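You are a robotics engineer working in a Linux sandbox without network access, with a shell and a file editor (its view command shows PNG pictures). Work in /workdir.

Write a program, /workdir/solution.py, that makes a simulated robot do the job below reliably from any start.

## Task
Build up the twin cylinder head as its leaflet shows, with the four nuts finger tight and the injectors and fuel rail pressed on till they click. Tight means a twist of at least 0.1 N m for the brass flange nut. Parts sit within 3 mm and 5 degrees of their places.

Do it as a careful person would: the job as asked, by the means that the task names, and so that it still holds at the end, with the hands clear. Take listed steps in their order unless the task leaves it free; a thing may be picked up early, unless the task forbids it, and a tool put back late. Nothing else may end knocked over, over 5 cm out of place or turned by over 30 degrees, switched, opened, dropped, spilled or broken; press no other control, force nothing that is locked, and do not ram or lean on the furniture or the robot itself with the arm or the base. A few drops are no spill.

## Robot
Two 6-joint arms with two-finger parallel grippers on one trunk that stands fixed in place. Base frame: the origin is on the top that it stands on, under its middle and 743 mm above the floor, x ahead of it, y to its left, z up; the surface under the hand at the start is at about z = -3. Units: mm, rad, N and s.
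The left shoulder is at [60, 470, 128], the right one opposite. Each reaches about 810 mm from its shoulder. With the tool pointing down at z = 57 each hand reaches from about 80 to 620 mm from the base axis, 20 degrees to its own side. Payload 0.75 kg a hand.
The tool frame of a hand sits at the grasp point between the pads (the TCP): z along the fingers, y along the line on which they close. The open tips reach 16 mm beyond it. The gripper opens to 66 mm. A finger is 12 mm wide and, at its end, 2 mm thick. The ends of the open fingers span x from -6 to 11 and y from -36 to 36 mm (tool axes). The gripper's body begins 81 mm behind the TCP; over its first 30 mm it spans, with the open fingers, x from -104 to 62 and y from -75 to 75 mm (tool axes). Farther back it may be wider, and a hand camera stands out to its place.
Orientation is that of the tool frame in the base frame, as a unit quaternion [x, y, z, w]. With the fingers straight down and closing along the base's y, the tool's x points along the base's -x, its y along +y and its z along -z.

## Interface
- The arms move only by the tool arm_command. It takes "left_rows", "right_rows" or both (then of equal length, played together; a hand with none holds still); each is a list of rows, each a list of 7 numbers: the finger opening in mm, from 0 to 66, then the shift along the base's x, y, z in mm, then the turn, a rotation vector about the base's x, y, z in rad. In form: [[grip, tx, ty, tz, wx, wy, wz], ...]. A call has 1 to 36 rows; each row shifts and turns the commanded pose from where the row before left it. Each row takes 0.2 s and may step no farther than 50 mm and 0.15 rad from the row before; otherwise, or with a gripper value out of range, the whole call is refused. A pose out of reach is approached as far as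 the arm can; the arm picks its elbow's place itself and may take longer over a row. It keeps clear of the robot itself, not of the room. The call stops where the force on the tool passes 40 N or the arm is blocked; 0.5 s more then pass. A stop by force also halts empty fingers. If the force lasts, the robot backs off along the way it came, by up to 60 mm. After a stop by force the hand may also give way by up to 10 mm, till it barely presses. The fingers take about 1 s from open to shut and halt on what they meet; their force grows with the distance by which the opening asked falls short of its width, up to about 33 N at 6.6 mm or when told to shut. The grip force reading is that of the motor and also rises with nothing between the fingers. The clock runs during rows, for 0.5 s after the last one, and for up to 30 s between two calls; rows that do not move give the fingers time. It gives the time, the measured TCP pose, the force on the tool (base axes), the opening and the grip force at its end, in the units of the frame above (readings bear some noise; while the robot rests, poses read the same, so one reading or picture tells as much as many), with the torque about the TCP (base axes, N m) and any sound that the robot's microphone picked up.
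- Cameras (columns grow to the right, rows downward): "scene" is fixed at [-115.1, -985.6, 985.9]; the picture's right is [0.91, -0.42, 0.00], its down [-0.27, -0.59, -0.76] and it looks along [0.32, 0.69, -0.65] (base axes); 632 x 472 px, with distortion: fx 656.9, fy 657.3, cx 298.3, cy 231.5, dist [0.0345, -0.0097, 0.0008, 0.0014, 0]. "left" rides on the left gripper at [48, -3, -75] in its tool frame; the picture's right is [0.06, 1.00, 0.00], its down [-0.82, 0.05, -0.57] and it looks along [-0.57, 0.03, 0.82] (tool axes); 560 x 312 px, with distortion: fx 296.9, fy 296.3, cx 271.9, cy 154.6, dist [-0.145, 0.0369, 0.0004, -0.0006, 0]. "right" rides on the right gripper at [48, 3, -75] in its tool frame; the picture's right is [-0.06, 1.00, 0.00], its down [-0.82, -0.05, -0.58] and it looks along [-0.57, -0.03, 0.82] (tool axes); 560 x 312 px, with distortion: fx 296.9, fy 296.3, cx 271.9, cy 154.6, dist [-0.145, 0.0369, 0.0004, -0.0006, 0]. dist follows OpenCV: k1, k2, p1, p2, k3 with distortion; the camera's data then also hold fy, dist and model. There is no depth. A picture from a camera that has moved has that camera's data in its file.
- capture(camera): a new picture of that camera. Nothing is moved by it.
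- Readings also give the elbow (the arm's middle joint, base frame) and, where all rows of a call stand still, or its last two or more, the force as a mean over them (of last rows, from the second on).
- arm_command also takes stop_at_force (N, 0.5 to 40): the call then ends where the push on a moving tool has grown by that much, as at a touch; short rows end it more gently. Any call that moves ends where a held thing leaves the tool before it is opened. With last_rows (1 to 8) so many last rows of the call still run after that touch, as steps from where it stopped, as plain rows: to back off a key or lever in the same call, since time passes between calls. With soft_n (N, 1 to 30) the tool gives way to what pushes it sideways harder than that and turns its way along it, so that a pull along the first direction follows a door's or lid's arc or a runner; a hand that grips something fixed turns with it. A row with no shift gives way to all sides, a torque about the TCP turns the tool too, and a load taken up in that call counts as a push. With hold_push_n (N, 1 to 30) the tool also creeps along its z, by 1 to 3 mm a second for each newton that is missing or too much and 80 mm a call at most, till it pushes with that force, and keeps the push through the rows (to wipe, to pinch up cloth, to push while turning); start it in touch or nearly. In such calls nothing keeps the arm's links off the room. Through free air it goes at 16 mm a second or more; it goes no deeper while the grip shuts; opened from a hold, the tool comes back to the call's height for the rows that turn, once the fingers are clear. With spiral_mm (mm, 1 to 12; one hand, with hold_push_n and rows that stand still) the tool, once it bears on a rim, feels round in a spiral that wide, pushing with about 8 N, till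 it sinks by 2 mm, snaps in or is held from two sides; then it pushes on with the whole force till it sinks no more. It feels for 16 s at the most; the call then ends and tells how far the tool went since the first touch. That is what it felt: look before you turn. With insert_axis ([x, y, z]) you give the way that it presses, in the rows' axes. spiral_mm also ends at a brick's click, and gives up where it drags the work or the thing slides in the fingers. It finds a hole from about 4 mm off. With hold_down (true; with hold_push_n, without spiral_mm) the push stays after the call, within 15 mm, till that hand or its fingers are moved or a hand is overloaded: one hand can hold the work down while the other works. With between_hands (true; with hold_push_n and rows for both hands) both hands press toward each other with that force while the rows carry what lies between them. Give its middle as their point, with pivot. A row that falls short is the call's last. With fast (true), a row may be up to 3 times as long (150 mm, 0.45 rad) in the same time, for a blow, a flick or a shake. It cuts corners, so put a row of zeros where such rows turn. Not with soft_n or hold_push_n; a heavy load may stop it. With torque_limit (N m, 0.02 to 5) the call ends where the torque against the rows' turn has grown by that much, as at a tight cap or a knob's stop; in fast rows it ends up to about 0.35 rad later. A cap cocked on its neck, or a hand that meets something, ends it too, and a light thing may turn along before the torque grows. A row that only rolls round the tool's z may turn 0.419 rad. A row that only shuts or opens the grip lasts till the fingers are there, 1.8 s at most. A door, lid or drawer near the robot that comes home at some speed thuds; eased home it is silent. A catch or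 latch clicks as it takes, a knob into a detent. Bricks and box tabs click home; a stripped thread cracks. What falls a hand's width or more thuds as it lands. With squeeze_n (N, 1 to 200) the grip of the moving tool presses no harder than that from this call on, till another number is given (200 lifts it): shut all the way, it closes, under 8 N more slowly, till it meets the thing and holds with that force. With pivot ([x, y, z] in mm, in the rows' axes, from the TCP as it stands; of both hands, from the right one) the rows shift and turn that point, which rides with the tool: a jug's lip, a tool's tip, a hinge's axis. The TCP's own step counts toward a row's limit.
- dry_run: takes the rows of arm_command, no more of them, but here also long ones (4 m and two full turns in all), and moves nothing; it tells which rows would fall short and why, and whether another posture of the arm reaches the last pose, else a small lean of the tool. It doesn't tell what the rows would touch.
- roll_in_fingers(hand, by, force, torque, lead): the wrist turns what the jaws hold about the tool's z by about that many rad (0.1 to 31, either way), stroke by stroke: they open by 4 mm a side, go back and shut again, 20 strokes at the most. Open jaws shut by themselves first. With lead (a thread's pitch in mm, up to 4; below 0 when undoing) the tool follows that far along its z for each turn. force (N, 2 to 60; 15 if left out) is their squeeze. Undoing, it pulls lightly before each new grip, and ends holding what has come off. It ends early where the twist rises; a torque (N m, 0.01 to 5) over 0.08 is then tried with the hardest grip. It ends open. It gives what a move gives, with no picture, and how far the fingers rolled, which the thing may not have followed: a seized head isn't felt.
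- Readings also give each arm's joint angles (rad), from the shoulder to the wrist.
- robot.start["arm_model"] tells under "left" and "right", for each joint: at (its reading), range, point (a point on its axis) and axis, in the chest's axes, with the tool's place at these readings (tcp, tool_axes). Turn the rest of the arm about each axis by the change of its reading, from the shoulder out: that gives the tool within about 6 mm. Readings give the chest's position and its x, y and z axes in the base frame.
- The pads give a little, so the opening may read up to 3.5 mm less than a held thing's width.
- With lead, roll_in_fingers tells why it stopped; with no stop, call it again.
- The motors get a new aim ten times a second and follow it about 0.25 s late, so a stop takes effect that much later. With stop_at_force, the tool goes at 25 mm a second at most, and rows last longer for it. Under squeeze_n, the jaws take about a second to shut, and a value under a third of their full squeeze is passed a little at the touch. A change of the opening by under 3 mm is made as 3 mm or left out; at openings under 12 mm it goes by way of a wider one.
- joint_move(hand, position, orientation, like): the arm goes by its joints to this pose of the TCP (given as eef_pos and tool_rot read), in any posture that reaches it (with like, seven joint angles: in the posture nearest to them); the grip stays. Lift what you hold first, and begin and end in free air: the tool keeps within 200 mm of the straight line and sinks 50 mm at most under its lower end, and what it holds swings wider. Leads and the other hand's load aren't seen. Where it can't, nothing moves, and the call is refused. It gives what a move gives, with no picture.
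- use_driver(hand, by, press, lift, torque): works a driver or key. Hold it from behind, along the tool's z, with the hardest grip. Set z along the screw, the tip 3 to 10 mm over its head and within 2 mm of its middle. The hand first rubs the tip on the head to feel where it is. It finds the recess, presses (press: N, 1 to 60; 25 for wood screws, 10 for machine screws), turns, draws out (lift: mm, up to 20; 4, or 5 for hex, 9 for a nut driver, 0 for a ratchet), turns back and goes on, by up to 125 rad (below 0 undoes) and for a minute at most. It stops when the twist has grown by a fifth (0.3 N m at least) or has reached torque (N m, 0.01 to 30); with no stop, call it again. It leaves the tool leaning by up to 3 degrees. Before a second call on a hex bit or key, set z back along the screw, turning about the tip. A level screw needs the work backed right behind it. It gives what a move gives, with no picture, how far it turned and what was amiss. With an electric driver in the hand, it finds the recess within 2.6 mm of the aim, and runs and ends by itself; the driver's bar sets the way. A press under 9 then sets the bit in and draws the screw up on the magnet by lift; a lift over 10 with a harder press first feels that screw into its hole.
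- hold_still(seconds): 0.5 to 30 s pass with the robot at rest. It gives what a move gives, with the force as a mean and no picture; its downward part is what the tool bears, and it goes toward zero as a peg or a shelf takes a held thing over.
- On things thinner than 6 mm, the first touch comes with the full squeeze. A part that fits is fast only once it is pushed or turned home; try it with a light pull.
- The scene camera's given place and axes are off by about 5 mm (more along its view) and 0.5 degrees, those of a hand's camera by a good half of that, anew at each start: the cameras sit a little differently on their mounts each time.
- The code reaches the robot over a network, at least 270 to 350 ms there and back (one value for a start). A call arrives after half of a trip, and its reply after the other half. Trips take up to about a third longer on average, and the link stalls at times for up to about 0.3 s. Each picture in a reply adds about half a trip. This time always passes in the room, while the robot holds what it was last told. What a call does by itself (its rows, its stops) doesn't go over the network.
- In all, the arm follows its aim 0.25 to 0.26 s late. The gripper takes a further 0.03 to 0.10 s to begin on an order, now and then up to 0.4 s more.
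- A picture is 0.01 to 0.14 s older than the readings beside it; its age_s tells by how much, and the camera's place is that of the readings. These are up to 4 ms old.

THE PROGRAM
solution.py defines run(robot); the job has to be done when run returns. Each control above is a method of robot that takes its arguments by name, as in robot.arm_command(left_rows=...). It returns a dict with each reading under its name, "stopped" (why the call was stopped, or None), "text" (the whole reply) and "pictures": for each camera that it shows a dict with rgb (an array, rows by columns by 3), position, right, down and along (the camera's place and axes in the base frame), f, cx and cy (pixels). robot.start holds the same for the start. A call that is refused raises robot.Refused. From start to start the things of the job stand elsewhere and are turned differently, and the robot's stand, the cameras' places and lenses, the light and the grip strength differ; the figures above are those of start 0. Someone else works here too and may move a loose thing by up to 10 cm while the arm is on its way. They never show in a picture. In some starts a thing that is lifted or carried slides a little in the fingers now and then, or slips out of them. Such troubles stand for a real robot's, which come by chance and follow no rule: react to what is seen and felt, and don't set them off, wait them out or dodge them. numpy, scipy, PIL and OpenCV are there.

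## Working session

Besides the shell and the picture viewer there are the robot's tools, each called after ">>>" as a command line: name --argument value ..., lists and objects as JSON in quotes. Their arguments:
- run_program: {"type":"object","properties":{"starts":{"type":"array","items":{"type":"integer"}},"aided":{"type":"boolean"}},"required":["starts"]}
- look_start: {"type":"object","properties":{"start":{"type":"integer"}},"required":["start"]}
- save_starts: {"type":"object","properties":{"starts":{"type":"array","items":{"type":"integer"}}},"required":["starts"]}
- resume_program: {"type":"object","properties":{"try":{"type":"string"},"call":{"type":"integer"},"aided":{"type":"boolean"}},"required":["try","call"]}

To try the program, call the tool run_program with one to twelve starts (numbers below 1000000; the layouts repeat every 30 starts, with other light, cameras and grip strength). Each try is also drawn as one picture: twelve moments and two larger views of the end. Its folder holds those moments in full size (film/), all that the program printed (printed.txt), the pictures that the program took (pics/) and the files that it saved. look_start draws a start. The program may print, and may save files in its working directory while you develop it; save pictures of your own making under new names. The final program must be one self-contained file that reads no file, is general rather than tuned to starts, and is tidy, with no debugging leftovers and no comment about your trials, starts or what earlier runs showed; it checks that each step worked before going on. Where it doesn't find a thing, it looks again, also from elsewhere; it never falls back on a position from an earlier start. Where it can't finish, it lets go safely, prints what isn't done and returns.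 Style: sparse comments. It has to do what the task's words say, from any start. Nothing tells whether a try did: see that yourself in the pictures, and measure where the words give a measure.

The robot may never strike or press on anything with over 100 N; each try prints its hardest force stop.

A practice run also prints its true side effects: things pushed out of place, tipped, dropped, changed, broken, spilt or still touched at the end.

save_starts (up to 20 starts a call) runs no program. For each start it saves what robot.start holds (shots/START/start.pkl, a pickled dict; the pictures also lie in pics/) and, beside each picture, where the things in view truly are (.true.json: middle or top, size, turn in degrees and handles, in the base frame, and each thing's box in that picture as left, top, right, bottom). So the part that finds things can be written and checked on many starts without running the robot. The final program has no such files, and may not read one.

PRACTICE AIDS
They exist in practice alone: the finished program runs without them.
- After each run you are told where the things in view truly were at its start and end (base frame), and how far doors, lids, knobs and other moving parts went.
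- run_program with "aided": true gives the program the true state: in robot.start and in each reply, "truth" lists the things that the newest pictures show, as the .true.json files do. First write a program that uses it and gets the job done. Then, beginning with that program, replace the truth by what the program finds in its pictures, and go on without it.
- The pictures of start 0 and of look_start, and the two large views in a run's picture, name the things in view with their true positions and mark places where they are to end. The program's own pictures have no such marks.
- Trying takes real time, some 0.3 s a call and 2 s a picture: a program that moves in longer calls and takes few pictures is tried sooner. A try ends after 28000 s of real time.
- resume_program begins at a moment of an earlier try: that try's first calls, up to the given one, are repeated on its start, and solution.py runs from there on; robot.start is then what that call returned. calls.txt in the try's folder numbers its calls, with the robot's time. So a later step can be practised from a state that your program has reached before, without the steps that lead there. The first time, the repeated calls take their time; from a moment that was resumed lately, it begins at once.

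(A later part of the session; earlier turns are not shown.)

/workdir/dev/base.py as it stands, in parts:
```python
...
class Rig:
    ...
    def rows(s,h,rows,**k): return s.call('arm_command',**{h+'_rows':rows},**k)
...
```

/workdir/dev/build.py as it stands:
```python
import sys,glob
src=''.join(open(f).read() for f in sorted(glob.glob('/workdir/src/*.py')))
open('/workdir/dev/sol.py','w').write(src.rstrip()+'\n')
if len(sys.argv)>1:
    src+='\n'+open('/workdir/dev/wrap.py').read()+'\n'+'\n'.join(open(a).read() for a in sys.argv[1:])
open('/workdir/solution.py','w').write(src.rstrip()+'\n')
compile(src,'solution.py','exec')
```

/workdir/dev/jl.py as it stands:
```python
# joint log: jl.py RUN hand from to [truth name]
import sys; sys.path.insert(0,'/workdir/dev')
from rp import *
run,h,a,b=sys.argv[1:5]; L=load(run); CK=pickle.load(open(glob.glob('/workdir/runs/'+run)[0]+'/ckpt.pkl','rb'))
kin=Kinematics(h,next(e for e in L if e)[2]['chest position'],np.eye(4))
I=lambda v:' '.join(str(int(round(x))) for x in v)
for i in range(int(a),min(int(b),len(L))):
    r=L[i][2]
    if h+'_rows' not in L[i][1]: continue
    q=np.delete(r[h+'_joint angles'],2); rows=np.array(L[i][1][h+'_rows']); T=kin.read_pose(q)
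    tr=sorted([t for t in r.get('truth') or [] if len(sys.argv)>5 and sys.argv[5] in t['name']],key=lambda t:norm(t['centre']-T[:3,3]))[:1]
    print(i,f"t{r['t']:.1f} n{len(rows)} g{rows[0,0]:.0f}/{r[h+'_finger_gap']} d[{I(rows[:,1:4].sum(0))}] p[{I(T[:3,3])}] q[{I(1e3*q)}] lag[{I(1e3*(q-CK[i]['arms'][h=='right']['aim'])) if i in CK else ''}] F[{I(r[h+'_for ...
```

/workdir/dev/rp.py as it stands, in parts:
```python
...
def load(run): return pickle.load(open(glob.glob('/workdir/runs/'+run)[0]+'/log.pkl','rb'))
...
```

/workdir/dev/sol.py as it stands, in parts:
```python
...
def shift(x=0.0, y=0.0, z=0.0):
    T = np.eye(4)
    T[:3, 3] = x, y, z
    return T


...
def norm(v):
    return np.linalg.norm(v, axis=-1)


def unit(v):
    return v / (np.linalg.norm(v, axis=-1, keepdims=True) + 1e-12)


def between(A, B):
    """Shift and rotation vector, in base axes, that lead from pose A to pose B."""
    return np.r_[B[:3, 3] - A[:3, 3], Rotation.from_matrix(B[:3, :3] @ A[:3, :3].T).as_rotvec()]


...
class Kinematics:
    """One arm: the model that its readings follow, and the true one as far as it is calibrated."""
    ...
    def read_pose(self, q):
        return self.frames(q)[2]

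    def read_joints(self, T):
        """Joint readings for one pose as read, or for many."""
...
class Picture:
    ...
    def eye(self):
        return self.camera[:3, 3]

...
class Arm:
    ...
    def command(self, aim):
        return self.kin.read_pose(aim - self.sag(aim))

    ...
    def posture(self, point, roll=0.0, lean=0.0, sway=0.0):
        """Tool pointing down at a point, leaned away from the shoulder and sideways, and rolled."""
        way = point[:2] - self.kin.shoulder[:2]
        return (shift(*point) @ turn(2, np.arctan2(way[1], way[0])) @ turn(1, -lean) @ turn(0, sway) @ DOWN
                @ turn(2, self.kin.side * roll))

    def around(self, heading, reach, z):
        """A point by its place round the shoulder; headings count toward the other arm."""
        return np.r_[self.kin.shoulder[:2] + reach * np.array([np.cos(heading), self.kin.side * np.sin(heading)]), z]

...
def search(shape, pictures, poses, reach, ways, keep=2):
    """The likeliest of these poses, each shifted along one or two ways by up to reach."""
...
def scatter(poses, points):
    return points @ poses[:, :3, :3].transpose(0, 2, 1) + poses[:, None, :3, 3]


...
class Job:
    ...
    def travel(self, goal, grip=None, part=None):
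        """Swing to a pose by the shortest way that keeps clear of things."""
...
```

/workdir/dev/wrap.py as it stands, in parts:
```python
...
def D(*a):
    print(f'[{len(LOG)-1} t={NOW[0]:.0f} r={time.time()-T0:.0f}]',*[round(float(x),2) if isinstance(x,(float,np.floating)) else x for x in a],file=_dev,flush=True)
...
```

```bash
cd /workdir && cat src/b_pic.py; cat dev/full.py; cat dev/ln.sh
```

```text
# ---------------------------------------------------------------- pictures

STEEL, DARK, BRASS, GREEN, RED, MAT = range(6)
WAYS = 8


def camera_pose(data):
    T = shift(*data["position"])
    T[:3, :3] = Rotation.from_matrix(np.array([data["right"], data["down"], data["along"]]).T).as_matrix()
    return T


def finger_sections(gap):
    """Corners of one finger (on the +y side) in sections from its tip to its root."""
    sections = [(TIP_Z, -2.5, 8.5, 0.0, 1.0), (-20, -13, 19, 1.5, 13), (-48, -23, 27, 3, 22),
                (-58, -26, 33, 4, 25), (-68, -28, 35, 5, 25), (-80, -25, 25, 5, 25)]
    return np.array([grid([x0, x1], [gap / 2 + y0, gap / 2 + y1], [z]) for z, x0, x1, y0, y1 in sections])


def sample(image, uv):
    flat = np.asarray(uv, np.float32).reshape(-1, 1, 2)
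    parts = [cv2.remap(image, flat[i:i + 30000], None, cv2.INTER_LINEAR) for i in range(0, len(flat), 30000)]
    return np.concatenate(parts).reshape(np.shape(uv)[:-1] + image.shape[2:])


def ramp(values, start, end):
    return np.clip((values - start) / (end - start), 0, 1)


class Picture:
    def __init__(self, data, kin=None, gap=OPEN):
        self.rgb = np.asarray(data["rgb"], np.uint8)
        self.focal = np.array([data["f"], data.get("fy", data["f"])])
        self.centre = np.array([data["cx"], data["cy"]])
        self.dist = np.array(data.get("dist", np.zeros(5)), float)
        self.kin, self.gap = kin, gap
        self.camera, self.tool = camera_pose(data), None
        self.marks = []
        self.clear = np.ones(self.rgb.shape[:2], np.uint8)
        if kin:
            self.q = kin.read_joints(self.camera @ inv(kin.mount))
            self.slack = np.zeros(6)
            self.update()
            self.mask_fingers()

    def update(self):
        self.tool, self.camera = self.kin.true_poses(self.q + self.slack)

    def mask_fingers(self):
        self.clear[:] = 0
        self.clear[1:-1, 1:-1] = 1
        corners = finger_sections(self.gap)[:5]
        fine = np.concatenate([np.linspace(a, b, 4) for a, b in zip(corners, corners[1:])])
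        for side in (1, -1):
            uv = self.project(apply(self.tool, fine * [1, side, 1]))
            for a, b in zip(uv, uv[1:]):
                cv2.fillConvexPoly(self.clear, cv2.convexHull(np.vstack([a, b]).round().astype(np.int32)), 0)
        self.clear = cv2.erode(self.clear, np.ones((3, 3)))

    @property
    @functools.lru_cache(4)
    def smooth(self):
        return cv2.GaussianBlur(self.rgb.astype(np.float32), (0, 0), 0.7)

    @property
    @functools.lru_cache(2)
    def grey(self):
        return self.smooth.mean(2)

    @property
    @functools.lru_cache(64)
    def tones(self):
        """Maps (0 to 255) of each tone, judged by how the colour differs from the mat's."""
        r, g, b = np.log((self.smooth + 10) / (self.kin.mat + 10)).transpose(2, 0, 1)
        warm, cold = cv2.blur(r - g, (3, 3)), cv2.blur(b - g, (3, 3))
        even = cv2.morphologyEx(cv2.blur(g, (2, 2)), cv2.MORPH_GRADIENT, np.ones((3, 3))) < 0.2
        mat = even & (abs(warm + 0.05) < 0.17) & (abs(cold) < 0.1) & (warm + cold < 0.17) & (abs(g + 0.25) < 0.65)
        maps = [ramp(r, 0.15, 0.45) * ramp(b - g, -0.15, 0) * ramp(r - g, 0.6, 0.45) * ramp(r - g, -0.15, -0.05),
                ramp(g, 0, -0.4) * ramp(r - g, 0.6, 0.45),
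                ramp(r - b, 0.15, 0.35) * ramp(b - g, -0.02, -0.12) * ramp(r - g, 0.75, 0.6) * ramp(r - g, -0.05, 0.05),
                ramp(g - np.maximum(r, b) - 0.2 * ramp(g, -0.2, -0.5), 0.05, 0.2),
                ramp(r - g, 0.35, 0.6),
                cv2.morphologyEx(mat * self.clear, cv2.MORPH_OPEN, np.ones((7, 7)))]
        return (255 * np.array(maps)).astype(np.uint8) * self.clear

    @property
    def eye(self):
        return self.camera[:3, 3]

    def pixels(self, local):
        x = local[..., :2] / np.maximum(local[..., 2:], 1e-3)
        r2 = np.minimum((x * x).sum(-1, keepdims=True), 2.5)
        k1, k2, p1, p2, k3 = self.dist
        skew = np.array([p2, p1])
        x = np.clip(x, -9, 9)
        x = x * (1 + r2 * (k1 + r2 * (k2 + r2 * k3)) + 2 * (x @ skew)[..., None]) + r2 * skew
        return x * self.focal + self.centre

    def project(self, points):
        return self.pixels((points - self.eye) @ self.camera[:3, :3])

    def rays(self, uv):
        x = ((np.asarray(uv, float) - self.centre) / self.focal).reshape(-1, 1, 2)
        x = cv2.undistortPointsIter(x, np.eye(3), self.dist, None, None, (cv2.TERM_CRITERIA_COUNT, 12, 0))[:, 0]
        return (np.c_[x, np.ones(len(x))] @ self.camera[:3, :3].T).reshape(np.shape(uv)[:-1] + (3,))

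    def hit(self, uv, z):
        """Where the rays through these pixels meet the level z."""
        rays = self.rays(uv)
        return self.eye + rays * (z - self.eye[2]) / np.minimum(rays[..., 2:], -1e-3)

    def sees(self, points):
        return sample(self.clear, self.project(points)) > 0.99

    def dark_spots(self):
        """Pixel outlines of the round dark spots on light ground."""
        ground = cv2.morphologyEx(self.grey, cv2.MORPH_CLOSE, cv2.getStructuringElement(cv2.MORPH_ELLIPSE, (31, 31)))
        dark = ((self.grey < 0.62 * ground) & (ground > 50)).astype(np.uint8)
        spots = []
        for outline in cv2.findContours(dark, cv2.RETR_LIST, cv2.CHAIN_APPROX_NONE)[0]:
            area = cv2.contourArea(outline)
            if len(outline) >= 8 and 6 < area < 900:
                _, (a, b), _ = cv2.fitEllipse(outline)
                if area > 0.85 * np.pi * a * b / 4 and b < 3 * a:
                    spots.append(outline[:, 0].astype(float))
        return spots

    def hole_centre(self, T, radius, start=None):
        """Exact pixel of a dark disc's middle that should lie at pose T, or None if it isn't wholly seen."""
        middle = self.project(T[:3, 3])
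        circle = ring(1, 24)
        spokes = self.project(apply(T, circle * radius)) - middle
        if norm(spokes).min() < 1.8:
            return None
        uv = middle if start is None else start
        reach = np.linspace(0.45, 1.55, 34)
        basis = circle + EZ
        for _ in range(4):
            at = uv + spokes[:, None] * reach[:, None]
            values = sample(self.grey, at)
            rise = np.maximum(np.gradient(values, axis=1), 0) ** 3 + 1e-9
            edge = rise @ reach / rise.sum(1)
            fit = np.linalg.lstsq(basis, edge, rcond=None)[0]
            uv = uv + fit[0] * (spokes[0] - spokes[12]) / 2 + fit[1] * (spokes[6] - spokes[18]) / 2
        whole = sample(self.clear, at).min() > 0.99 and np.all(values[:, 0] < 0.8 * values[:, -1])
        return uv if whole and np.std(edge - basis @ fit) < 0.05 and abs(fit[2] - 1) < 0.17 else None


@functools.lru_cache(6)
def evidence(picture, slack):
    """Maps (0 to 255) of edges by their direction, then of the tones."""
    if slack > 1:
        maps = evidence(picture, 1).copy()
        for layer in maps[:WAYS]:
            layer[:] = cv2.blur(cv2.dilate(layer, np.ones((2 * slack - 1,) * 2)), (3, 3)) * picture.clear
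        return maps
    level = cv2.blur(picture.grey, (7, 7))[..., None] + 40
    gx, gy = (cv2.Sobel(picture.smooth, -1, i, 1 - i) / 8 / level for i in (1, 0))
    xx, xy, yy = (cv2.transform(a * b, np.ones((1, 3))) for a, b in ((gx, gx), (gx, gy), (gy, gy)))
    strength = np.sqrt(xx + yy) + 1e-6
    crest = ramp(strength / cv2.dilate(strength, np.ones((3, 3))), 0.35, 0.8) * ramp(strength, 0.02, 0.12)
    cos, sin = (xx - yy) / strength ** 2, 2 * xy / strength ** 2
    maps = [crest * ramp(float(c) * cos + float(s) * sin, 0.3, 0.8) for c, s, _ in ring(1, WAYS)]
    return np.concatenate([(255 * np.array(maps)).astype(np.uint8) * picture.clear, picture.tones])


def finger_tips(pictures):
    """Pixels of the two open fingertips, from pictures with different things behind them."""
    first = pictures[0]
    light = np.log(np.percentile([p.grey for p in pictures], 60, axis=0).astype(np.float32) + 10)
    tips = []
    for side in (1, -1):
        y = side * OPEN / 2
        tip = np.array([TIP_X, y, TIP_Z])
        corners = tip + [[-10.3, side * 0.7, -16], [-5.15, 0, 0], [5.15, 0, 0], [9.3, side * 5.6, -16]]
        uv = first.project(apply(first.tool, corners))
        points = np.vstack([np.linspace(a, b, 12)[1:-1] for a, b in zip(uv, uv[1:])])
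        normals = np.repeat(unit(np.diff(uv, axis=0))[:, ::-1] * [1, -1], 10, axis=0)
        normals *= np.sign(((points - uv.mean(0)) * normals).sum(1))[:, None]
        offset = np.zeros(2)
        for span, step, depth in ((26, 1.0, 2.0), (1.5, 0.1, 0.7)):
            tries = offset + grid(*[np.arange(-span, span + step / 2, step)] * 2)
            at = points + tries[:, None]
            image = light if step == 1.0 else np.exp(light)
            contrast = sample(image, at + depth * normals) - sample(image, at - depth * normals)
            offset = tries[np.sqrt(np.maximum(contrast, 0)).sum(1).argmax()]
        tips.append((tip, first.project(apply(first.tool, tip)) + offset))
    return tips


# ---------------------------------------------------------------- the head, and calibration on it
# Lengths of the head and its parts are for size 1 and are multiplied by the size seen.
# Head frame: origin in the middle of the deck, x away from the manifold, y toward the gear.

MARKS = np.vstack([grid([-37, 37], [-68, 0, 68], [0]), grid([-75], [-40, 40], [-35.7])])
MARK_RADII = np.array([4.55] * 6 + [7.3] * 2)
DECK_HEIGHT = 80.5


class Head:
    """The head's pose and size, found together with the errors of both arms."""

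    def __init__(self):
        self.state = None  # x, y, z, yaw, size
        self.pictures = []
        self.tips = {}

    @property
    def size(self):
        return self.state[4]

    @property
    def pose(self):
        return shift(*self.state[:3]) @ turn(2, self.state[3])

    @property
    def bench(self):
        return self.state[2] - DECK_HEIGHT * self.size

    def at(self, x=0.0, y=0.0, z=0.0):
        return self.pose @ shift(*(self.size * np.array([x, y, z])))

    def match(self, picture):
        """Look for the pattern of the deck's holes anywhere in a picture: (rough state, mark pixels)."""
        found = []
        for outline in picture.dark_spots():
            flat = picture.hit(outline, DECK_HEIGHT - 5)
            width = np.sqrt(cv2.contourArea(flat[:, :2].astype(np.float32)) / np.pi)
            if 2.3 < width < 8 and norm(flat[0] - picture.eye) < 600:
                found.append(outline.mean(0))
        if len(found) < 5:
            return None
        found = np.array(found)
        seen = np.array([picture.hit(found, DECK_HEIGHT - 5 + z)[:, :2] @ [1, 1j] for z in MARKS[:, 2]])
        model = MARKS[:, :2] @ [1, 1j]
        best = (0, None, None, None)
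        for i, k in itertools.combinations(range(6), 2):
            factor = (seen[0][:, None] - seen[0]) / (model[i] - model[k])
            for a, b in np.argwhere((np.abs(np.abs(factor) - 1) < 0.2) & (np.abs(np.angle(factor)) < 0.7)):
                origin = seen[0, a] - factor[a, b] * model[i]
                if self.state is not None and abs(origin - self.state[:2] @ [1, 1j]) > 34:
                    continue
                miss = np.abs((origin + factor[a, b] * model)[:, None] - seen)
                score = np.maximum(0, 1 - (miss.min(1) / 6) ** 2).sum()
                if score > best[0]:
                    best = (score, origin, factor[a, b], miss)
        score, origin, factor, miss = best
        if score < (5.2 if self.state is None else 4.2):
            return None
        state = np.array([origin.real, origin.imag, DECK_HEIGHT - 5, np.angle(factor), abs(factor)])
        return state, {m: found[miss[m].argmin()] for m in range(len(MARKS)) if miss[m].min() < 6}

    def observe(self, picture, search=False):
        """Measure the marks in a picture; without search only where they are expected."""
        state, starts = self.state, dict.fromkeys(range(len(MARKS)))
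        if search:
            state, starts = self.match(picture) or (state, {})
        marks = []
        for m, start in starts.items():
            T = shift(*state[:3]) @ turn(2, state[3]) @ shift(*(MARKS[m] * state[4]))
            uv = picture.hole_centre(T, MARK_RADII[m] * state[4], start)
            if uv is not None:
                marks.append((m, uv))
        if len(marks) < (4 if search else 1):
            return False
        picture.marks = marks
        if self.state is None:
            self.state = state
        if picture not in self.pictures:
            self.pictures.append(picture)
        return True

    def linearise(self, picture):
        """Pixel misses of a picture's marks, and how they change with the head's state and the arm's errors."""
        _, camera, twists = picture.kin.true_poses(picture.q, True)
        points = apply(self.pose, MARKS[[m for m, _ in picture.marks]] * self.size)
        local = apply(inv(camera), points)
        uv = picture.pixels(local)
        slope = np.stack([picture.pixels(local + 1e-3 * row) - uv for row in camera[:3, :3]], -1) / 1e-3
        offsets = points - self.state[:3]
        by_head = np.stack(np.broadcast_arrays(EX, EY, EZ, np.cross(EZ, offsets), offsets / self.size), -1)
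        by_arm = -(twists[:, :3] + np.cross(twists[:, 3:], points[:, None])).transpose(0, 2, 1)
        miss = np.array([seen for _, seen in picture.marks]) - uv
        return miss.ravel(), (slope @ by_head).reshape(-1, 5), (slope @ by_arm).reshape(-1, len(twists))

    def recheck(self, pictures):
        """Measure all marks where they are now expected, and forget pictures that don't agree with the rest."""
        for limit in 6, 3, 2:
            self.pictures = [p for p in self.pictures if np.median(np.abs(self.linearise(p)[0])) < limit]
            self.adjust(3)
            if limit == 3:
                for picture in pictures:
                    picture.update()
                    self.observe(picture)
        for picture in pictures:
            picture.update()
            picture.mask_fingers()

    def adjust(self, rounds=2):
        """Bundle adjustment over all pictures of the head."""
        kins = list(self.tips)
        n = len(kins[0].spread)
        spread = np.concatenate([[200, 200, 10, 1, 0.1]] + [k.spread for k in kins])
        for left in range(rounds - 1, -1, -1):
            value = np.concatenate([[0, 0, self.bench + 5, 0, self.size - 1]] + [k.error for k in kins])
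            normal, pull = np.diag(spread ** -2.0), -value / spread ** 2
            for picture in self.pictures:
                miss, by_head, by_arm = self.linearise(picture)
                cols = np.r_[0:5, 5 + n * kins.index(picture.kin) + np.arange(n)]
                joints = by_arm[:, picture.kin.joint_rows] * 6e-4  # the encoders' steps
                rest = miss
                for _ in range(2):
                    noise = 0.04 + np.repeat(norm(rest.reshape(-1, 2)) ** 2, 2) * 0.2 / 9 ** left
                    weight = np.linalg.inv(np.diag(noise) + joints @ joints.T)
                    rest = noise * (weight @ miss)
                picture.slack = np.clip(6e-4 * joints.T @ weight @ miss, -.002, .002)
                J = np.c_[by_head, by_arm]
                normal[np.ix_(cols, cols)] += J.T @ weight @ J
                pull[cols] += J.T @ weight @ miss
            for number, kin in enumerate(kins):
                picture, tips = self.tips[kin]
                tool, camera, twists = kin.true_poses(picture.q, True)
                cols = kin.tool_at + np.arange(6)
                for tip, seen in tips:
                    point = apply(tool, tip)
                    uv = picture.pixels(apply(inv(camera), point))
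                    drift = twists[cols, :3] + np.cross(twists[cols, 3:], point)
                    J = (picture.pixels(apply(inv(camera), point - 1e-5 * drift)) - uv).T / 1e-5
                    at = 5 + n * number + cols
                    normal[np.ix_(at, at)] += J.T @ J / 0.3 ** 2
                    pull[at] += J.T @ (seen - uv) / 0.3 ** 2
            step = spread * np.linalg.solve(normal * np.outer(spread, spread), pull * spread)
            self.state = self.state + step[:5]
            for number, kin in enumerate(kins):
                kin.error = kin.error + step[5 + n * number:][:n]
        for picture in self.pictures:
            picture.update()


SC=[0]
def f1(v): return '['+' '.join(f'{x:.1f}' for x in v)+']'
def pose6(T): d=between(np.eye(4),T); return f1(d[:3])+f1(np.degrees(d[3:]))
def tru(part,frame=None):
    tr=[t for t in RB[0].truth or [] if t['name'].endswith(part.kind.name)]
    if not tr: return ''
    t=min(tr,key=lambda t:norm(t['centre']-part.middle)); return f"truth-mine {f1(t['centre']-part.middle)} tilt {t['tilt']} yaw {t['yaw']}"
def hook(cls,name,after=None,before=None):
    f=getattr(cls,name)
    def g(s,*a,**k):
        if before: before(s,*a,**k)
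        try: r=f(s,*a,**k)
        except Setback as e:
            if not hasattr(e,'told'): e.told=1; D('SETBACK in',name,':',e)
            raise
        if after: after(s,r,*a,**k)
        return r
    setattr(cls,name,g)
_locate=locate
def locate(*a,**k):
    r=_locate(*a,**k); SC[0]=r[0]; return r
_look=Arm.look
def look(s):
    p=_look(s); s.last=p; TAG('',camera=p.camera,tool=p.tool,gap=p.gap,mat=s.kin.mat,size=JOB[0].head.size if JOB[0].head.state is not None else 1); return p
Arm.look=look
def shown(j,part,tag): TAG(tag,kind=type(part.kind).__name__,pose=part.pose); return f'{likeness(part.kind.shape,[j.arm.last],part.pose):.2f}'
def hp(j,T): return f1(apply(inv(j.head.pose),T[:3,3])/j.head.size)
def save(): pickle.dump(LOG,open('log.pkl','wb'))
hook(Job,'__init__',lambda j,r,robot:(JOB.__setitem__(0,j),RB.__setitem__(0,robot)))
hook(Job,'explore',lambda j,r:(D('HEAD',f1(j.head.state*[1,1,1,57.3,100]),'pics',len(j.head.pictures),'missing',[j.missing(k) for k in j.kinds]),TAG('explored',state=j.head.state,err=[a.kin.error for a in j.arms]),keep_world(j)))
hook(Job,'install',lambda j,r,k,s:D('DONE',k.name),lambda j,k,s:D('== install',k.name,hp(j,s)))
_install=Job.install
Job.install=lambda j,k,s: any(p.done and np.array_equal(p.seat,s) for p in j.parts) or _install(j,k,s)
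hook(Job,'choose',lambda j,r,k,s:D('plan',r[1].arm.hand,f'cost {r[1].cost:.0f} grip {[g is r[1].grip for g in k.grips].index(True)}','from',f1(r[0].middle),tuple(r[1].approach[:2]),'SEAT' if r[1].seats else 'stage '+f1(r[1].target[:3,3])))
hook(Job,'seek',lambda j,r,k,n:D('seek',k.name,f1(n),'missing',j.missing(k),f1(j.parts[-1].middle),f'up {j.parts[-1].pose[2,2]:.1f}'))
hook(Job,'adopt',None,lambda j,k,found,e:j.room and D(' found',' '.join(f'{s:.2f}@{apply(T,k.shape.middle)[0]:.0f},{apply(T,k.shape.middle)[1]:.0f}/{T[2,2]:.0f}' for s,T in found[:6])))
hook(Job,'spot',lambda j,r,p,reach:D(' spot',shown(j,p,'spot'),f1(p.middle-j._m),f'z {apply(p.pose,p.kind.shape.corners)[:,2].min()-j.head.bench:.1f}',tru(p)),lambda j,p,reach:setattr(j,'_m',p.middle))
hook(Job,'pick',None,lambda j,p,m:setattr(j,'_move',m))
def felt(tag): return lambda j,r,p,*a:D(' '+tag,shown(j,p,tag),f'gap {j.arm.gap-j._move.grip.width:.1f}',pose6(j.held@j._move.grip.pose),'at',hp(j,p.pose),tru(p))
hook(Job,'feel',felt('feel')); hook(Job,'grasp',felt('grasp'))
hook(Job,'sink',lambda j,r,p,t,rise:D(' sink',r,hp(j,j.arm.pose@j.held),RB[0].reply.get(j.arm.hand+'_force','')))
_seated=locate_seated
def locate_seated(kind,picture,seat):
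    s,T=_seated(kind,picture,seat); j=JOB[0]; m=shift(*kind.shape.middle); r=between(seat@m,T@m); p=Part(kind,T)
    D(' misfit',shown(j,p,'misfit'),f1(r[:3]@j.head.pose[:3,:3]),f1(np.degrees(r[3:]@j.head.pose[:3,:3])),tru(p)); return s,T
hook(Arm,'stir',lambda a,r,*F:D('  stir',a._at,hp(JOB[0],a.pose@JOB[0].held)),lambda a,*F:setattr(a,'_at',hp(JOB[0],a.pose@JOB[0].held)))
hook(Arm,'press',lambda a,r,F:D('  press',f1(F),hp(JOB[0],a.pose),'gap',a.gap))
hook(Arm,'twist',lambda a,r,ang,*x,**k:ang>0 and D('  twist',f'q6 {a.q[5]:.2f}',hp(JOB[0],a.pose),'gap',a.gap,'STOP' if r else '',[t['centre'][2] for t in RB[0].truth or [] if 'nut' in t['name'] and norm(t['centre']-a.pose[:3,3])<25]))
hook(Job,'sight_nut',lambda j,r,p:D(' sight',shown(j,p,'sight'),f1(p.pose[:3,3]-p.seat[:3,3]),f'yaw {np.degrees(np.arctan2(p.pose[1,0],p.pose[0,0]))%60:.0f}',tru(p)))
for n in ('lower','bring','start_nut','run_down','inspect','click_home','recover','travel','let_go','carry'): hook(Job,n)
_run=run
_build=Job.build
def build(j):
    try: _build(j)
    except Setback: raise
    except Exception:
        import traceback; D('Error',traceback.format_exc()); raise
Job.build=build
def resumed(robot):
    j=restore(robot)
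    if j is None: return _run(robot)
    if 'experiment' in globals(): return experiment(j)
    j.explore=lambda: None; globals()['Job']=lambda robot: j; _run(robot)
def run(robot): guarded(resumed,robot)
#!/bin/bash
# ln.sh RUN from to : dev.txt by call numbers
awk -F'[][ ]' -v a=$2 -v b=$3 '$2>=a && $2<=b' /workdir/runs/$1/dev.txt | sed -E 's/^\[([0-9]+) t=([0-9]+) r=[0-9]+\]/\1/; s/truth-mine/tm/; s/-?\b0\.0\b/0/g' | cut -c1-170
```

```bash
cd /workdir && dev/ln.sh 036_start126 335 362; python3 dev/jl.py 036_start126 right 340 357
```

```text
336   stir [0.4 92.3 46.3] [-0.4 93.0 36.8]
337  feel 0.31 gap -0.9 [-0.4 0.4 -0.2][0.4 0 0.4] at [-0.6 93.3 36.9] tm [-2.7 1.0 0.8] tilt 4 yaw -96.0
337  sink True [-0.4 93.0 36.8] 
343  misfit 0.53 [0.4 0.1 -0.7] [1.0 0 -0.4] tm [-2.9 0.3 0.8] tilt 0 yaw -96.0
343 DONE cap
343 == install cap [0 -94.0 28.7]
343 plan right cost 6 grip 24 from [139.9 -356.8 0.8] (6.0, 0) SEAT
345  spot 0.93 [-0.2 -0.1 -0.7] z -0.7 tm [-1.7 -1.1 1.9] tilt 0 yaw -140.0
346   ! {'right hand out of reach, approached as far as the arm can': "row 2 (row 2: the arm would meet the robot's body; short by 6.0 mm and 0 rad)"}
346 SETBACK in pick : the arm was blocked
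350 plan right cost 9 grip 25 from [139.7 -356.9 0.1] (6.0, 0) SEAT
351   ! {'right hand out of reach, approached as far as the arm can': "row 30 (row 30: the arm would meet the robot's body; short by 7.0 mm and 0 rad)"}
351 SETBACK in travel : the arm was blocked
355 plan right cost 15 grip 24 from [139.7 -356.9 0.1] (6.0, 0) SEAT
356   ! {'right hand out of reach, approached as far as the arm can': "row 30 (row 30: the arm would meet the robot's body; short by 12.0 mm and 0 rad)"}
356 SETBACK in travel : the arm was blocked
360 plan right cost 18 grip 25 from [139.7 -356.9 0.1] (6.0, 0) SEAT
361   ! {'right hand out of reach, approached as far as the arm can': "row 30 (row 30: the arm would meet the robot's body; short by 14.0 mm and 0 rad)"}
361 SETBACK in travel : the arm was blocked
340 t701.9 n5 g41/40.5 d[-7 -7 32] p[344 25 193] q[1096 675 691 -134 1559 -1953] lag[-1 18 9 1 -4 1] F[2 5 1] 
342 t707.2 n19 g41/40.5 d[4 -14 -19] p[346 12 177] q[1031 377 1304 16 956 -10] lag[2 18 -5 -1 1 -2] F[1 3 -1] 
344 t711.8 n14 g48/48.5 d[-225 -349 -135] p[122 -338 64] q[1499 -342 2567 -281 1230 -618] lag[-4 12 -7 -1 -5 1] F[1 4 -1] 
346 t713.9 n5 g30/30.4 d[7 -11 -34] p[123 -339 61] q[1491 -339 2578 -284 1215 -620] lag[0 -2 -1 -1 0 0] F[-1 2 2] 
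347 t715.0 n1 g30/30.4 d[0 0 1] p[123 -340 60] q[1491 -335 2578 -284 1215 -618] lag[0 4 0 0 0 2] F[1 0 2] 
348 t716.3 n1 g38/37.4 d[0 0 0] p[123 -339 60] q[1491 -335 2578 -284 1213 -618] lag[0 4 0 0 -2 2] F[0 -1 2] 
349 t718.1 n5 g38/37.4 d[-6 9 23] p[117 -336 76] q[1525 -353 2531 -267 1299 -611] lag[-1 12 8 -1 -4 2] F[1 0 -4] 
350 t720.0 n5 g54/54.4 d[-8 9 30] p[109 -325 106] q[1562 -384 2436 -246 1429 -613] lag[-3 10 7 -1 -2 -3] F[0 0 -3] 
351 t727.1 n31 g48/48.5 d[15 -21 -46] p[124 -342 74] q[1484 -380 2557 -278 1276 2492] lag[0 -2 -1 -1 0 0] F[0 1 2] 
352 t728.2 n1 g48/48.5 d[0 0 1] p[124 -342 74] q[1484 -380 2557 -279 1276 2492] lag[0 0 0 -1 0 0] F[0 -1 3] 
353 t729.5 n1 g56/56.4 d[0 0 0] p[124 -342 73] q[1484 -379 2557 -279 1276 2492] lag[0 1 0 -1 0 0] F[0 0 1] 
354 t731.3 n5 g56/56.4 d[-6 9 23] p[120 -336 91] q[1508 -391 2499 -267 1361 2491] lag[-2 11 7 -2 -3 -1] F[0 0 -4] 
355 t733.1 n5 g66/66.0 d[-8 10 30] p[110 -325 120] q[1559 -407 2402 -246 1485 2506] lag[3 12 7 0 -3 3] F[0 0 -4] 
356 t740.2 n31 g48/47.9 d[10 -17 -64] p[120 -337 77] q[1508 -370 2536 -274 1295 -635] lag[0 -2 -1 -1 0 0] F[-1 0 3] 
```

```bash
cd /workdir && cat dev/e8.py; cat dev/wrap.py; grep -n "dry_run" -r dev/*.py | grep -v sol.py | head
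```

```text
def experiment(j):
    arm=j.arm; part=min([p for p in j.parts if p.kind.name=='tappet'],key=lambda p:norm(p.middle-arm.pose[:3,3]))
    seat=j.head.pose@part.kind.seats[3]; target=shift(z=part.kind.release)@seat
    target=min(target@part.kind.twins,key=lambda T:norm(between(T,arm.pose@j.held)[3:])); rise=part.kind.entry-part.kind.release
    def at(): 
        t=min(RB[0].truth,key=lambda t:norm(t['centre']-arm.pose[:3,3])); return hp(j,arm.pose@j.held)+f" t{t['tilt']}"
    n=0
    for down,aside in (4,2),(4,3.5),(7,4):
        for off in (0,-.3,0),(1.2,0,0),(-1.6,1,0),(0,2.6,0),(0,-2,0):
            goal=shift(*(j.head.pose[:3,:3]@off))@target@inv(j.held)
            arm.glide(shift(z=rise+5)@goal,6,free=False); arm.settle(shift(z=rise+4)@goal,.5,2)
            arm.glide(shift(z=rise-4)@goal,3,free=False); o=[at()]
            arm.press(-down*EZ); o.append(at())
            if (inv(j.head.pose)@arm.pose@j.held)[2,3]>-4.3:
                arm.stir(down,aside); o.append(at()); arm.press(-down*EZ); o.append(at())
            D(down,aside,off[:2],*o)
import pickle, time, traceback, sys, os, io, glob
np.set_printoptions(precision=2,suppress=True,linewidth=200)
_dev=open('dev.txt','w')
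LOG=[]; TRUTH={}; T0=time.time(); NOW=[0]; JOB=[None]; RB=[None]; CK={}; WORLD=[None]
def D(*a):
    print(f'[{len(LOG)-1} t={NOW[0]:.0f} r={time.time()-T0:.0f}]',*[round(float(x),2) if isinstance(x,(float,np.floating)) else x for x in a],file=_dev,flush=True)
def TAG(tag,**k): LOG[-1][3].update(tag=tag,**k)
def freeze(obj,shared):
    ids={id(v):k for k,v in shared.items()}
    class P(pickle.Pickler):
        def persistent_id(s,o):
            if isinstance(o,type) and globals().get(o.__name__) is o: return 'c'+o.__name__
            return ids.get(id(o))
    b=io.BytesIO(); P(b).dump(obj); return b.getvalue()
def thaw(data,shared):
    class U(pickle.Unpickler):
        def persistent_load(s,k): return shared[k] if k in shared else globals()[k[1:]]
    return U(io.BytesIO(data)).load()
def snapshot(j):
    return dict(world=WORLD[0],arms=[{k:np.copy(v) if isinstance(v,np.ndarray) else v for k,v in a.__dict__.items() if k not in('robot','kin','last')} for a in j.arms],arm=j.arms.index(j.arm),
        rest=freeze({k:v for k,v in j.__dict__.items() if k not in('robot','arms','arm','head','kinds','survey','room')},shared_of(j)))
def shared_of(j): return {**{f'k{i}':k for i,k in enumerate(j.kinds)},**{f'a{i}':a for i,a in enumerate(j.arms)}}
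def key(r): return np.r_[r['left_joint angles'],r['right_joint angles']]
def restore(robot):
    """The job as it was after the call that robot.start comes from, or None at a true start."""
    if robot.start.get('t',0)<1: return None
    best=[]
    for f in sorted(glob.glob('/workdir/runs/*/ckpt.pkl')):
        for n,c in pickle.load(open(f,'rb')).items(): best.append((abs(c['t']-robot.start['t'])*.01+np.abs(c['key']-key(robot.start)).sum(),len(best),f,n,c))
        best=[min(best)] if best else []
    d,_,f,n,c=best[0]; LOG[:0]=[None]*n; D('RESUMED',f,n,d)
    j=Job.__new__(Job); j.robot=robot; w=thaw(open(c['world'],'rb').read(),{}); WORLD[0]=c['world']
    j.head=w['head']; j.arms=[Arm.__new__(Arm) for _ in range(2)]
    for a,s,k in zip(j.arms,c['arms'],w['kins']): a.__dict__.update(s); a.robot=robot; a.kin=k; clicks=a.clicks; a.note(robot.start); a.clicks=clicks
    j.arm=j.arms[c['arm']]; j.survey=Survey(j.head,w['pictures']); j.kinds=[k(j.head.size) for k in (Tappet,Camshaft,Cap,Nut,Injector,Rail)]
    j.parts=thaw(w['parts'],shared_of(j)); j.phantoms=[]; j.failures=[]; JOB[0]=j; RB[0]=robot; j.room=None
    j.map_room()
    j.__dict__.update(thaw(c['rest'],shared_of(j)))
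    return j
class Proxy:
    def __init__(s,robot):
        s._r=robot; s.start=robot.start; s.Refused=robot.Refused; s.truth=robot.start.get('truth'); s.reply=robot.start
        LOG.append(('start',{},s.pack(robot.start),{}))
    def pack(s,r):
        r=dict(r); r['pictures']={c:{**p,'rgb':cv2.imencode('.png',p['rgb'][...,::-1])[1]} for c,p in r.get('pictures',{}).items()}; return r
    def __getattr__(s,n):
        def f(**k):
            if WORLD[0] and 'left_joint angles' in s.reply: CK[len(LOG)-1]=dict(snapshot(JOB[0]),t=s.reply['t'],key=key(s.reply))
            r=s.reply=getattr(s._r,n)(**k)
            LOG.append((n,k,s.pack(r),{})); NOW[0]=r.get('t',NOW[0]); s.truth=r.get('truth')
            ex={a:b for a,b in r.items() if not a.startswith(('left_','right_','chest','left joints','right joints','stopped in')) and a not in('t','text','truth','pictures','taken','stops so far') and b is not None}
            if ex and 'torque grew' not in str(ex): D('  !',str(ex).replace('; the commanded pose is now the measured one','')[:190])
            return r
        return f
def keep_world(j):
    os.makedirs('/workdir/cache/w',exist_ok=True); WORLD[0]=f'/workdir/cache/w/{int(time.time())}_{os.getpid()}.pkl'
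    open(WORLD[0],'wb').write(freeze(dict(head=j.head,kins=[a.kin for a in j.arms],pictures=j.survey.pictures,parts=freeze(j.parts,shared_of(j))),{})); D('world',WORLD[0])
def guarded(fn,robot):
    try: fn(Proxy(robot))
    except Exception: D(traceback.format_exc()); print(traceback.format_exc()[-400:])
    D('end cpu',time.process_time())
    pickle.dump(LOG,open('log.pkl','wb')); pickle.dump(CK,open('ckpt.pkl','wb'))
```

```bash
cd /workdir && cat > dev/e9.py <<'EOF'
def experiment(j):
    import re
    arm=j.arm; kin=arm.kin
    j.travel(arm.posture(arm.around(1.0,280,150),0,0),48)
    out=[]
    rng=np.random.default_rng(0)
    for n in range(700):
        h,z,lean,roll,sway=rng.uniform(-.3,1.7),rng.choice([0,20,50,80,120]),rng.uniform(-.8,.5),rng.uniform(-2.6,2.6),rng.uniform(-.5,.5)
        grip=float(rng.choice([20,45,66]))
        rs=np.arange(260,60,-6.)[:33]
        poses=[arm.posture(arm.around(h,270,130),roll/2,lean/2,sway/2),arm.posture(arm.around(h,265,z+30),roll,lean,sway)]+[arm.posture(arm.around(h,r,z),roll,lean,sway) for r in rs]
        last=arm.command(arm.aim); rows=[]
        for T in poses:
            rows.append([grip,*between(last,T).tolist()]); last=T
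        try: r=RB[0]._r.dry_run(right_rows=rows)
        except Exception as e: D('ref',str(e)[:200]); continue
        if n<3: D(r['text'][:600])
        out.append((h,z,lean,roll,sway,grip,poses,r['text']))
    pickle.dump((out,kin.shoulder),open('probe.pkl','wb'))
EOF
python3 dev/build.py dev/full.py dev/e9.py
```

```text
(no output)
```

>>> resume_program --try "036_start126" --call 342 --aided true

```text
start 126: the program ran to its end; ended at 962 s after 701 calls; force stops 0; side effects: none; picture: runs/037_start126/film.png
truly, at the start (base frame, mm): shimmed tappet middle [251.0, 286.0, 5.0], turned 1.0 degrees; shimmed tappet middle [462.0, 229.0, 5.0], turned -92.0 degrees; shimmed tappet middle [637.0, 233.0, 5.0], turned 144.0 degrees; shimmed tappet middle [404.0, 287.0, 5.0], turned 127.0 degrees; camshaft middle [194.0, 33.0, 15.0], turned -132.0 degrees; cam bearing cap middle [138.0, -358.0, 2.0], turned -140.0 degrees; cam bearing cap middle [232.0, -279.0, 2.0], turned -8.0 degrees; brass flange nut middle [130.0, -177.0, -1.0], turned 12.0 degrees; brass flange nut middle [319.0, -294.0, -1.0], turned 66.0 degrees; brass flange nut middle [327.0, -466.0, -1.0], turned 95.0 degrees; brass flange nut middle [369.0, -212.0, -1.0], turned -120.0 degrees; port injector middle [458.0, -89.0, 2.0], turned -132.0 degrees; port injector middle [487.0, -182.0, 2.0], turned -99.0 degrees; fuel rail middle [484.0, -438.0, 3.0], turned -167.0 degrees; cylinder head leaflet middle [664.0, -163.0, 122.0], turned -98.0 degrees
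truly, at the end (base frame, mm): shimmed tappet middle [352.0, -38.0, 71.0], turned 49.0 degrees; shimmed tappet middle [347.0, -81.0, 71.0], turned -152.0 degrees; shimmed tappet middle [356.0, 0.0, 71.0], turned -120.0 degrees; shimmed tappet middle [343.0, -120.0, 71.0], turned 65.0 degrees; camshaft middle [352.0, -41.0, 102.0], turned -96.0 degrees; cam bearing cap middle [138.0, -358.0, 2.0], turned -140.0 degrees; cam bearing cap middle [360.0, 35.0, 112.0], turned -96.0 degrees; brass flange nut middle [130.0, -177.0, -1.0], turned 12.0 degrees; brass flange nut middle [319.0, -294.0, -1.0], turned 66.0 degrees; port injector middle [458.0, -89.0, 2.0], turned -132.0 degrees; port injector middle [487.0, -182.0, 2.0], turned -99.0 degrees; fuel rail middle [484.0, -438.0, 3.0], turned -167.0 degrees; long lead boot middle [335.0, 424.0, 2.0], turned -6.0 degrees; long lead boot middle [294.0, 436.0, 2.0], turned -6.0 degrees; long lead boot middle [378.0, 427.0, 2.0], turned -6.0 degrees; long lead boot middle [251.0, 433.0, 2.0], turned -6.0 degrees
```

```bash
cd /workdir && head -c 2500 runs/037_start126/dev.txt; python3 - <<'EOF'
import pickle,re,collections
out,sh=pickle.load(open('/workdir/runs/037_start126/probe.pkl','rb'))
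print(len(out))
c=collections.Counter()
for o in out:
    m=re.search(r'[Rr]ows? (\d+)[^:]*: ([^;.]*)',o[-1]); c[m.group(2) if m else o[-1][:50]]+=1
print(c.most_common(10))
EOF
```

```text
[342 t=0 r=460] RESUMED /workdir/runs/036_start126/ckpt.pkl 342 0.0
[343 t=714 r=468] right hand would fall short: row 23, 24, 25, 26, 27, 28, 29, 30, 31, 32, 33, 34, 35 (row 23: the arm would meet the robot's body; short by 4.0 mm and 0.0 rad; no clear posture reaches the last pose from here)
[343 t=714 r=469] right hand would fall short: row 24, 25, 26, 27, 28, 29, 30, 31, 32, 33, 34, 35 (row 24: the arm would meet the robot's body; short by 5.0 mm and 0.0 rad; no clear posture reaches the last pose from here)
[343 t=714 r=469] right hand would fall short: row 20, 21, 22, 23, 24, 25, 26, 27, 28, 29, 30, 31, 32, 33, 34, 35 (row 20: the arm would meet the robot's body; short by 4.0 mm and 0.0 rad; no clear posture reaches the last pose from here)
[343 t=714 r=680] end cpu 7.52
700
[("the arm would meet the robot's body", 684), ('joint 6 at its end (1 is at the shoulder)', 12), ('every row is in reach', 4)]
```

```bash
cd /workdir && cat > dev/tprobe.py <<'EOF'
import pickle,re,sys
sys.path.insert(0,'/workdir/dev')
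from sol import *
out,sh=pickle.load(open('/workdir/runs/037_start126/probe.pkl','rb'))
kin=Kinematics('right',sh,np.eye(4))
R=[]
for h,z,lean,roll,sway,grip,poses,text in out:
    m=re.search(r'\(row (\d+): the arm would meet.*short by ([\d.]+) mm',text)
    if not m: continue
    n=int(m.group(1))-1
    if n<3: print('early',n,h,z,lean,roll,sway); continue
    T=poses[n]; s=float(m.group(2)); w=unit(T[:2,3]-sh[:2]); T=shift(*(w*s))@T
    q=kin.read_joints(T)
    R.append([h,z,lean,roll,sway,grip,norm(T[:2,3]-sh[:2]),*q])
R=np.array(R)
if __name__=='__main__':
    import matplotlib
EOF
python3 - <<'EOF'
import sys; sys.path.insert(0,'/workdir/dev')
from tprobe import *
np.set_printoptions(precision=2,suppress=True,linewidth=200)
print('r limit by z (rows) and lean (cols): min/median/max')
bins=np.arange(-.8,.51,.26)
for z in 0,20,50,80,120:
    print(z,[ (lambda r:f'{r.min():.0f}/{np.median(r):.0f}/{r.max():.0f}')(R[(R[:,1]==z)&(R[:,2]>=a)&(R[:,2]<b),6]) for a,b in zip(bins,bins[1:])])
print('q3')
for z in 0,20,50,80,120:
    print(z,[ (lambda r:f'{r.min():.2f}/{np.median(r):.2f}/{r.max():.2f}')(R[(R[:,1]==z)&(R[:,2]>=a)&(R[:,2]<b),9]) for a,b in zip(bins,bins[1:])])
rb=np.linspace(-2.6,2.6,9)
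for z in 0,50,120:
    print('roll',z,[ (lambda r:f'{r.min():.0f}/{np.median(r):.0f}/{r.max():.0f}')(R[(R[:,1]==z)&(R[:,3]>=a)&(R[:,3]<b),6]) for a,b in zip(rb,rb[1:])])
EOF
```

```text
r limit by z (rows) and lean (cols): min/median/max
0 ['112/134/145', '129/140/159', '140/158/180', '162/183/209', '180/206/225']
20 ['117/135/148', '122/142/153', '125/156/173', '152/177/203', '179/211/244']
50 ['129/140/150', '126/147/152', '123/149/162', '139/164/180', '145/181/221']
80 ['124/137/146', '127/138/149', '119/141/150', '123/148/154', '128/155/172']
120 ['71/78/93', '72/87/95', '80/90/96', '79/94/111', '81/108/141']
q3
0 ['2.38/2.46/2.54', '2.51/2.57/2.65', '2.56/2.64/2.73', '2.65/2.73/2.76', '2.72/2.76/2.76']
20 ['2.35/2.44/2.51', '2.48/2.55/2.64', '2.57/2.64/2.69', '2.66/2.71/2.76', '2.70/2.76/2.76']
50 ['2.33/2.40/2.47', '2.43/2.49/2.60', '2.54/2.59/2.66', '2.63/2.69/2.76', '2.73/2.76/2.76']
80 ['2.32/2.37/2.43', '2.40/2.46/2.53', '2.50/2.57/2.63', '2.60/2.66/2.75', '2.69/2.76/2.76']
120 ['2.43/2.49/2.52', '2.50/2.53/2.57', '2.55/2.59/2.61', '2.60/2.65/2.69', '2.68/2.72/2.76']
roll 0 ['133/175/215', '136/158/209', '127/162/215', '112/155/193', '114/157/204', '128/175/215', '132/156/211', '129/156/225']
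roll 50 ['126/144/180', '136/159/219', '140/150/187', '123/143/184', '129/139/176', '134/154/196', '133/149/221', '132/145/186']
roll 120 ['74/86/117', '76/93/117', '78/91/132', '71/82/108', '72/86/120', '72/89/120', '75/93/113', '75/85/141']
```

```bash
cd /workdir && python3 - <<'EOF'
import sys; sys.path.insert(0,'/workdir/dev')
from tprobe import *
np.set_printoptions(precision=2,suppress=True,linewidth=200)
S=R[(R[:,9]<2.74)]
for z in 0,20,50,80,120:
    s=S[(S[:,1]==z)&(S[:,2]<-.15)]
    h,_,lean,roll,sway,grip,r=s[:,:7].T
    A=np.c_[np.ones(len(s)),np.cos(4*h),np.cos(2*h),lean+.5,(grip-45)/20,np.cos(2*roll),np.cos(roll),np.cos(2*roll)*(grip-45)/20,sway**2]
    c=np.linalg.lstsq(A,r,rcond=None)[0]; print(z,len(s),c,np.std(r-A@c))
s=S[(S[:,1]==50)&(S[:,2]<-.15)]
print(s[np.argsort(s[:,0])][:,[0,2,6]].T)
EOF
```

```text
0 63 [136.84  -1.67   2.07  51.21   0.26  -9.53   0.27  -1.24   5.84] 4.6304415450910925
20 78 [138.72  -3.69   1.64  29.33   1.05  -9.27   0.78   1.82   3.  ] 4.246059654582407
50 85 [140.58  -2.52   2.36   8.27  -0.6   -8.28   0.74   1.44   0.84] 4.912906182169931
80 67 [137.79  -3.71   2.53   2.26   0.29  -4.9    0.33   1.13  -0.69] 4.829628909533728
120 73 [79.94  0.08 -1.08 19.8   0.07 -2.96 -0.82  1.02 30.27] 4.052053303335106
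[[ -0.27  -0.24  -0.21  -0.2   -0.18  -0.18  -0.15  -0.14  -0.11  -0.04  -0.01   0.03   0.03   0.05   0.06   0.07   0.1    0.12   0.17   0.18   0.21   0.24   0.26   0.29   0.29   0.29   0.3    0.32
    0.35   0.39   0.4    0.4    0.41   0.41   0.43   0.43   0.44   0.45   0.46   0.46   0.5    0.53   0.54   0.59   0.6    0.6    0.61   0.67   0.69   0.7    0.72   0.74   0.74   0.78   0.83   0.85
    0.9    0.97   1.01   1.04   1.05   1.05   1.06   1.1    1.2    1.25   1.28   1.28   1.29   1.32   1.34   1.34   1.41   1.42   1.44   1.45   1.53   1.53   1.56   1.58   1.63   1.63   1.65   1.67
    1.68]
 [ -0.15  -0.16  -0.67  -0.78  -0.55  -0.78  -0.38  -0.4   -0.75  -0.71  -0.23  -0.57  -0.77  -0.54  -0.69  -0.27  -0.58  -0.64  -0.29  -0.57  -0.23  -0.15  -0.26  -0.34  -0.62  -0.61  -0.32  -0.54
   -0.54  -0.39  -0.74  -0.19  -0.73  -0.64  -0.43  -0.48  -0.27  -0.52  -0.16  -0.22  -0.48  -0.65  -0.26  -0.76  -0.4   -0.5   -0.32  -0.39  -0.46  -0.23  -0.36  -0.45  -0.43  -0.29  -0.42  -0.37
   -0.56  -0.75  -0.72  -0.62  -0.54  -0.3   -0.7   -0.36  -0.65  -0.74  -0.7   -0.75  -0.62  -0.2   -0.3   -0.51  -0.18  -0.55  -0.27  -0.18  -0.66  -0.16  -0.66  -0.78  -0.55  -0.64  -0.69  -0.64
   -0.48]
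 [130.   159.   148.   137.   145.   131.   139.   139.   144.   135.   147.   135.   135.   140.   137.   148.   133.   142.   143.   141.   129.   156.   145.   149.   140.   129.   150.   139.
  140.   148.   150.   159.   137.   146.   145.   148.   133.   148.   150.   157.   142.   149.   152.   149.   151.   150.   128.   150.   149.   147.   152.   150.   150.   127.   149.   152.
  145.   144.   145.   146.   134.   144.   141.   140.   130.   136.   134.   133.   132.   123.   141.   126.   135.   136.   142.   144.   141.   150.   139.   142.   143.   132.   142.   145.
  146.  ]]
```

```bash
cd /workdir && python3 - <<'EOF'
import sys; sys.path.insert(0,'/workdir/dev')
from tprobe import *
from scipy.optimize import least_squares
np.set_printoptions(precision=2,suppress=True,linewidth=200)
S=R[(R[:,9]<2.74)]
T=np.array([kin.read_pose(q) for q in S[:,7:]]); T[:,:2,3]-=sh[:2]
print(len(T),sh)
def base(P,R0,z0,box):
    d=np.abs(P[...,:2])
    r=norm(np.maximum(d-box,0))
    return np.hypot(np.maximum(r-R0,0),P[...,2]-np.clip(P[...,2],z0[0],z0[1]))
def clear(x,n,box=True):
    H=x[4:].reshape(n,3)
    c=[]
    for a,s,rho in H:
        P=scatter(T,np.array([[0,a,-s],[0,-a,-s]]))
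        c.append(base(P,x[0],x[1:3],abs(x[3])*box).min(1)-rho)
    return np.min(c,0)
for box in 0,1:
  for H in ([15,10,60],),([15,10,60],[30,80,60]),([15,0,60],[20,40,65],[30,110,60]):
    x0=np.r_[70,20,60,10,np.ravel(H)]
    f=least_squares(lambda x:clear(x,len(H),box),x0,loss='soft_l1',f_scale=3)
    e=clear(f.x,len(H),box); print(box,f.x,e.std(),np.percentile(e,[0,5,95,99,100]))
EOF
```

```text
558 [  60.  -470.   127.9]
0 [ 69.38  61.07  72.72 -93.54   8.77  44.78  89.9 ] 9.009675351530861 [-24.75 -12.08  16.56  33.26  42.85]
0 [     75.48      54.67      68.02 -216162.75      16.43      15.02      64.81      22.54     104.37      96.51] 5.199353771128392 [-15.81  -8.95   8.49  11.89  13.47]
0 [ 152.92  -18.45  168.84 9802.16   -5.08  -18.02    0.     47.61   51.68    0.     -0.    177.49   21.07] 0.6906510029187247 [-5.97 -0.   -0.    1.68  7.74]
1 [50.05 57.78 72.62 16.26 -9.44 42.65 87.8 ] 8.922007891537797 [-23.19 -12.22  17.56  32.6   42.64]
1 [62.89 49.77 70.17 12.47 16.79 13.04 60.31 23.62 98.69 90.25] 4.989300420630332 [-16.01  -8.8    7.48  10.42  12.36]
1 [ 87.35  46.05  84.19  14.25  -5.79 -11.49  24.27  25.02  28.69  33.49  21.34 108.41  64.94] 4.229975599278567 [-15.75  -7.34   6.69  11.28  12.72]
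```

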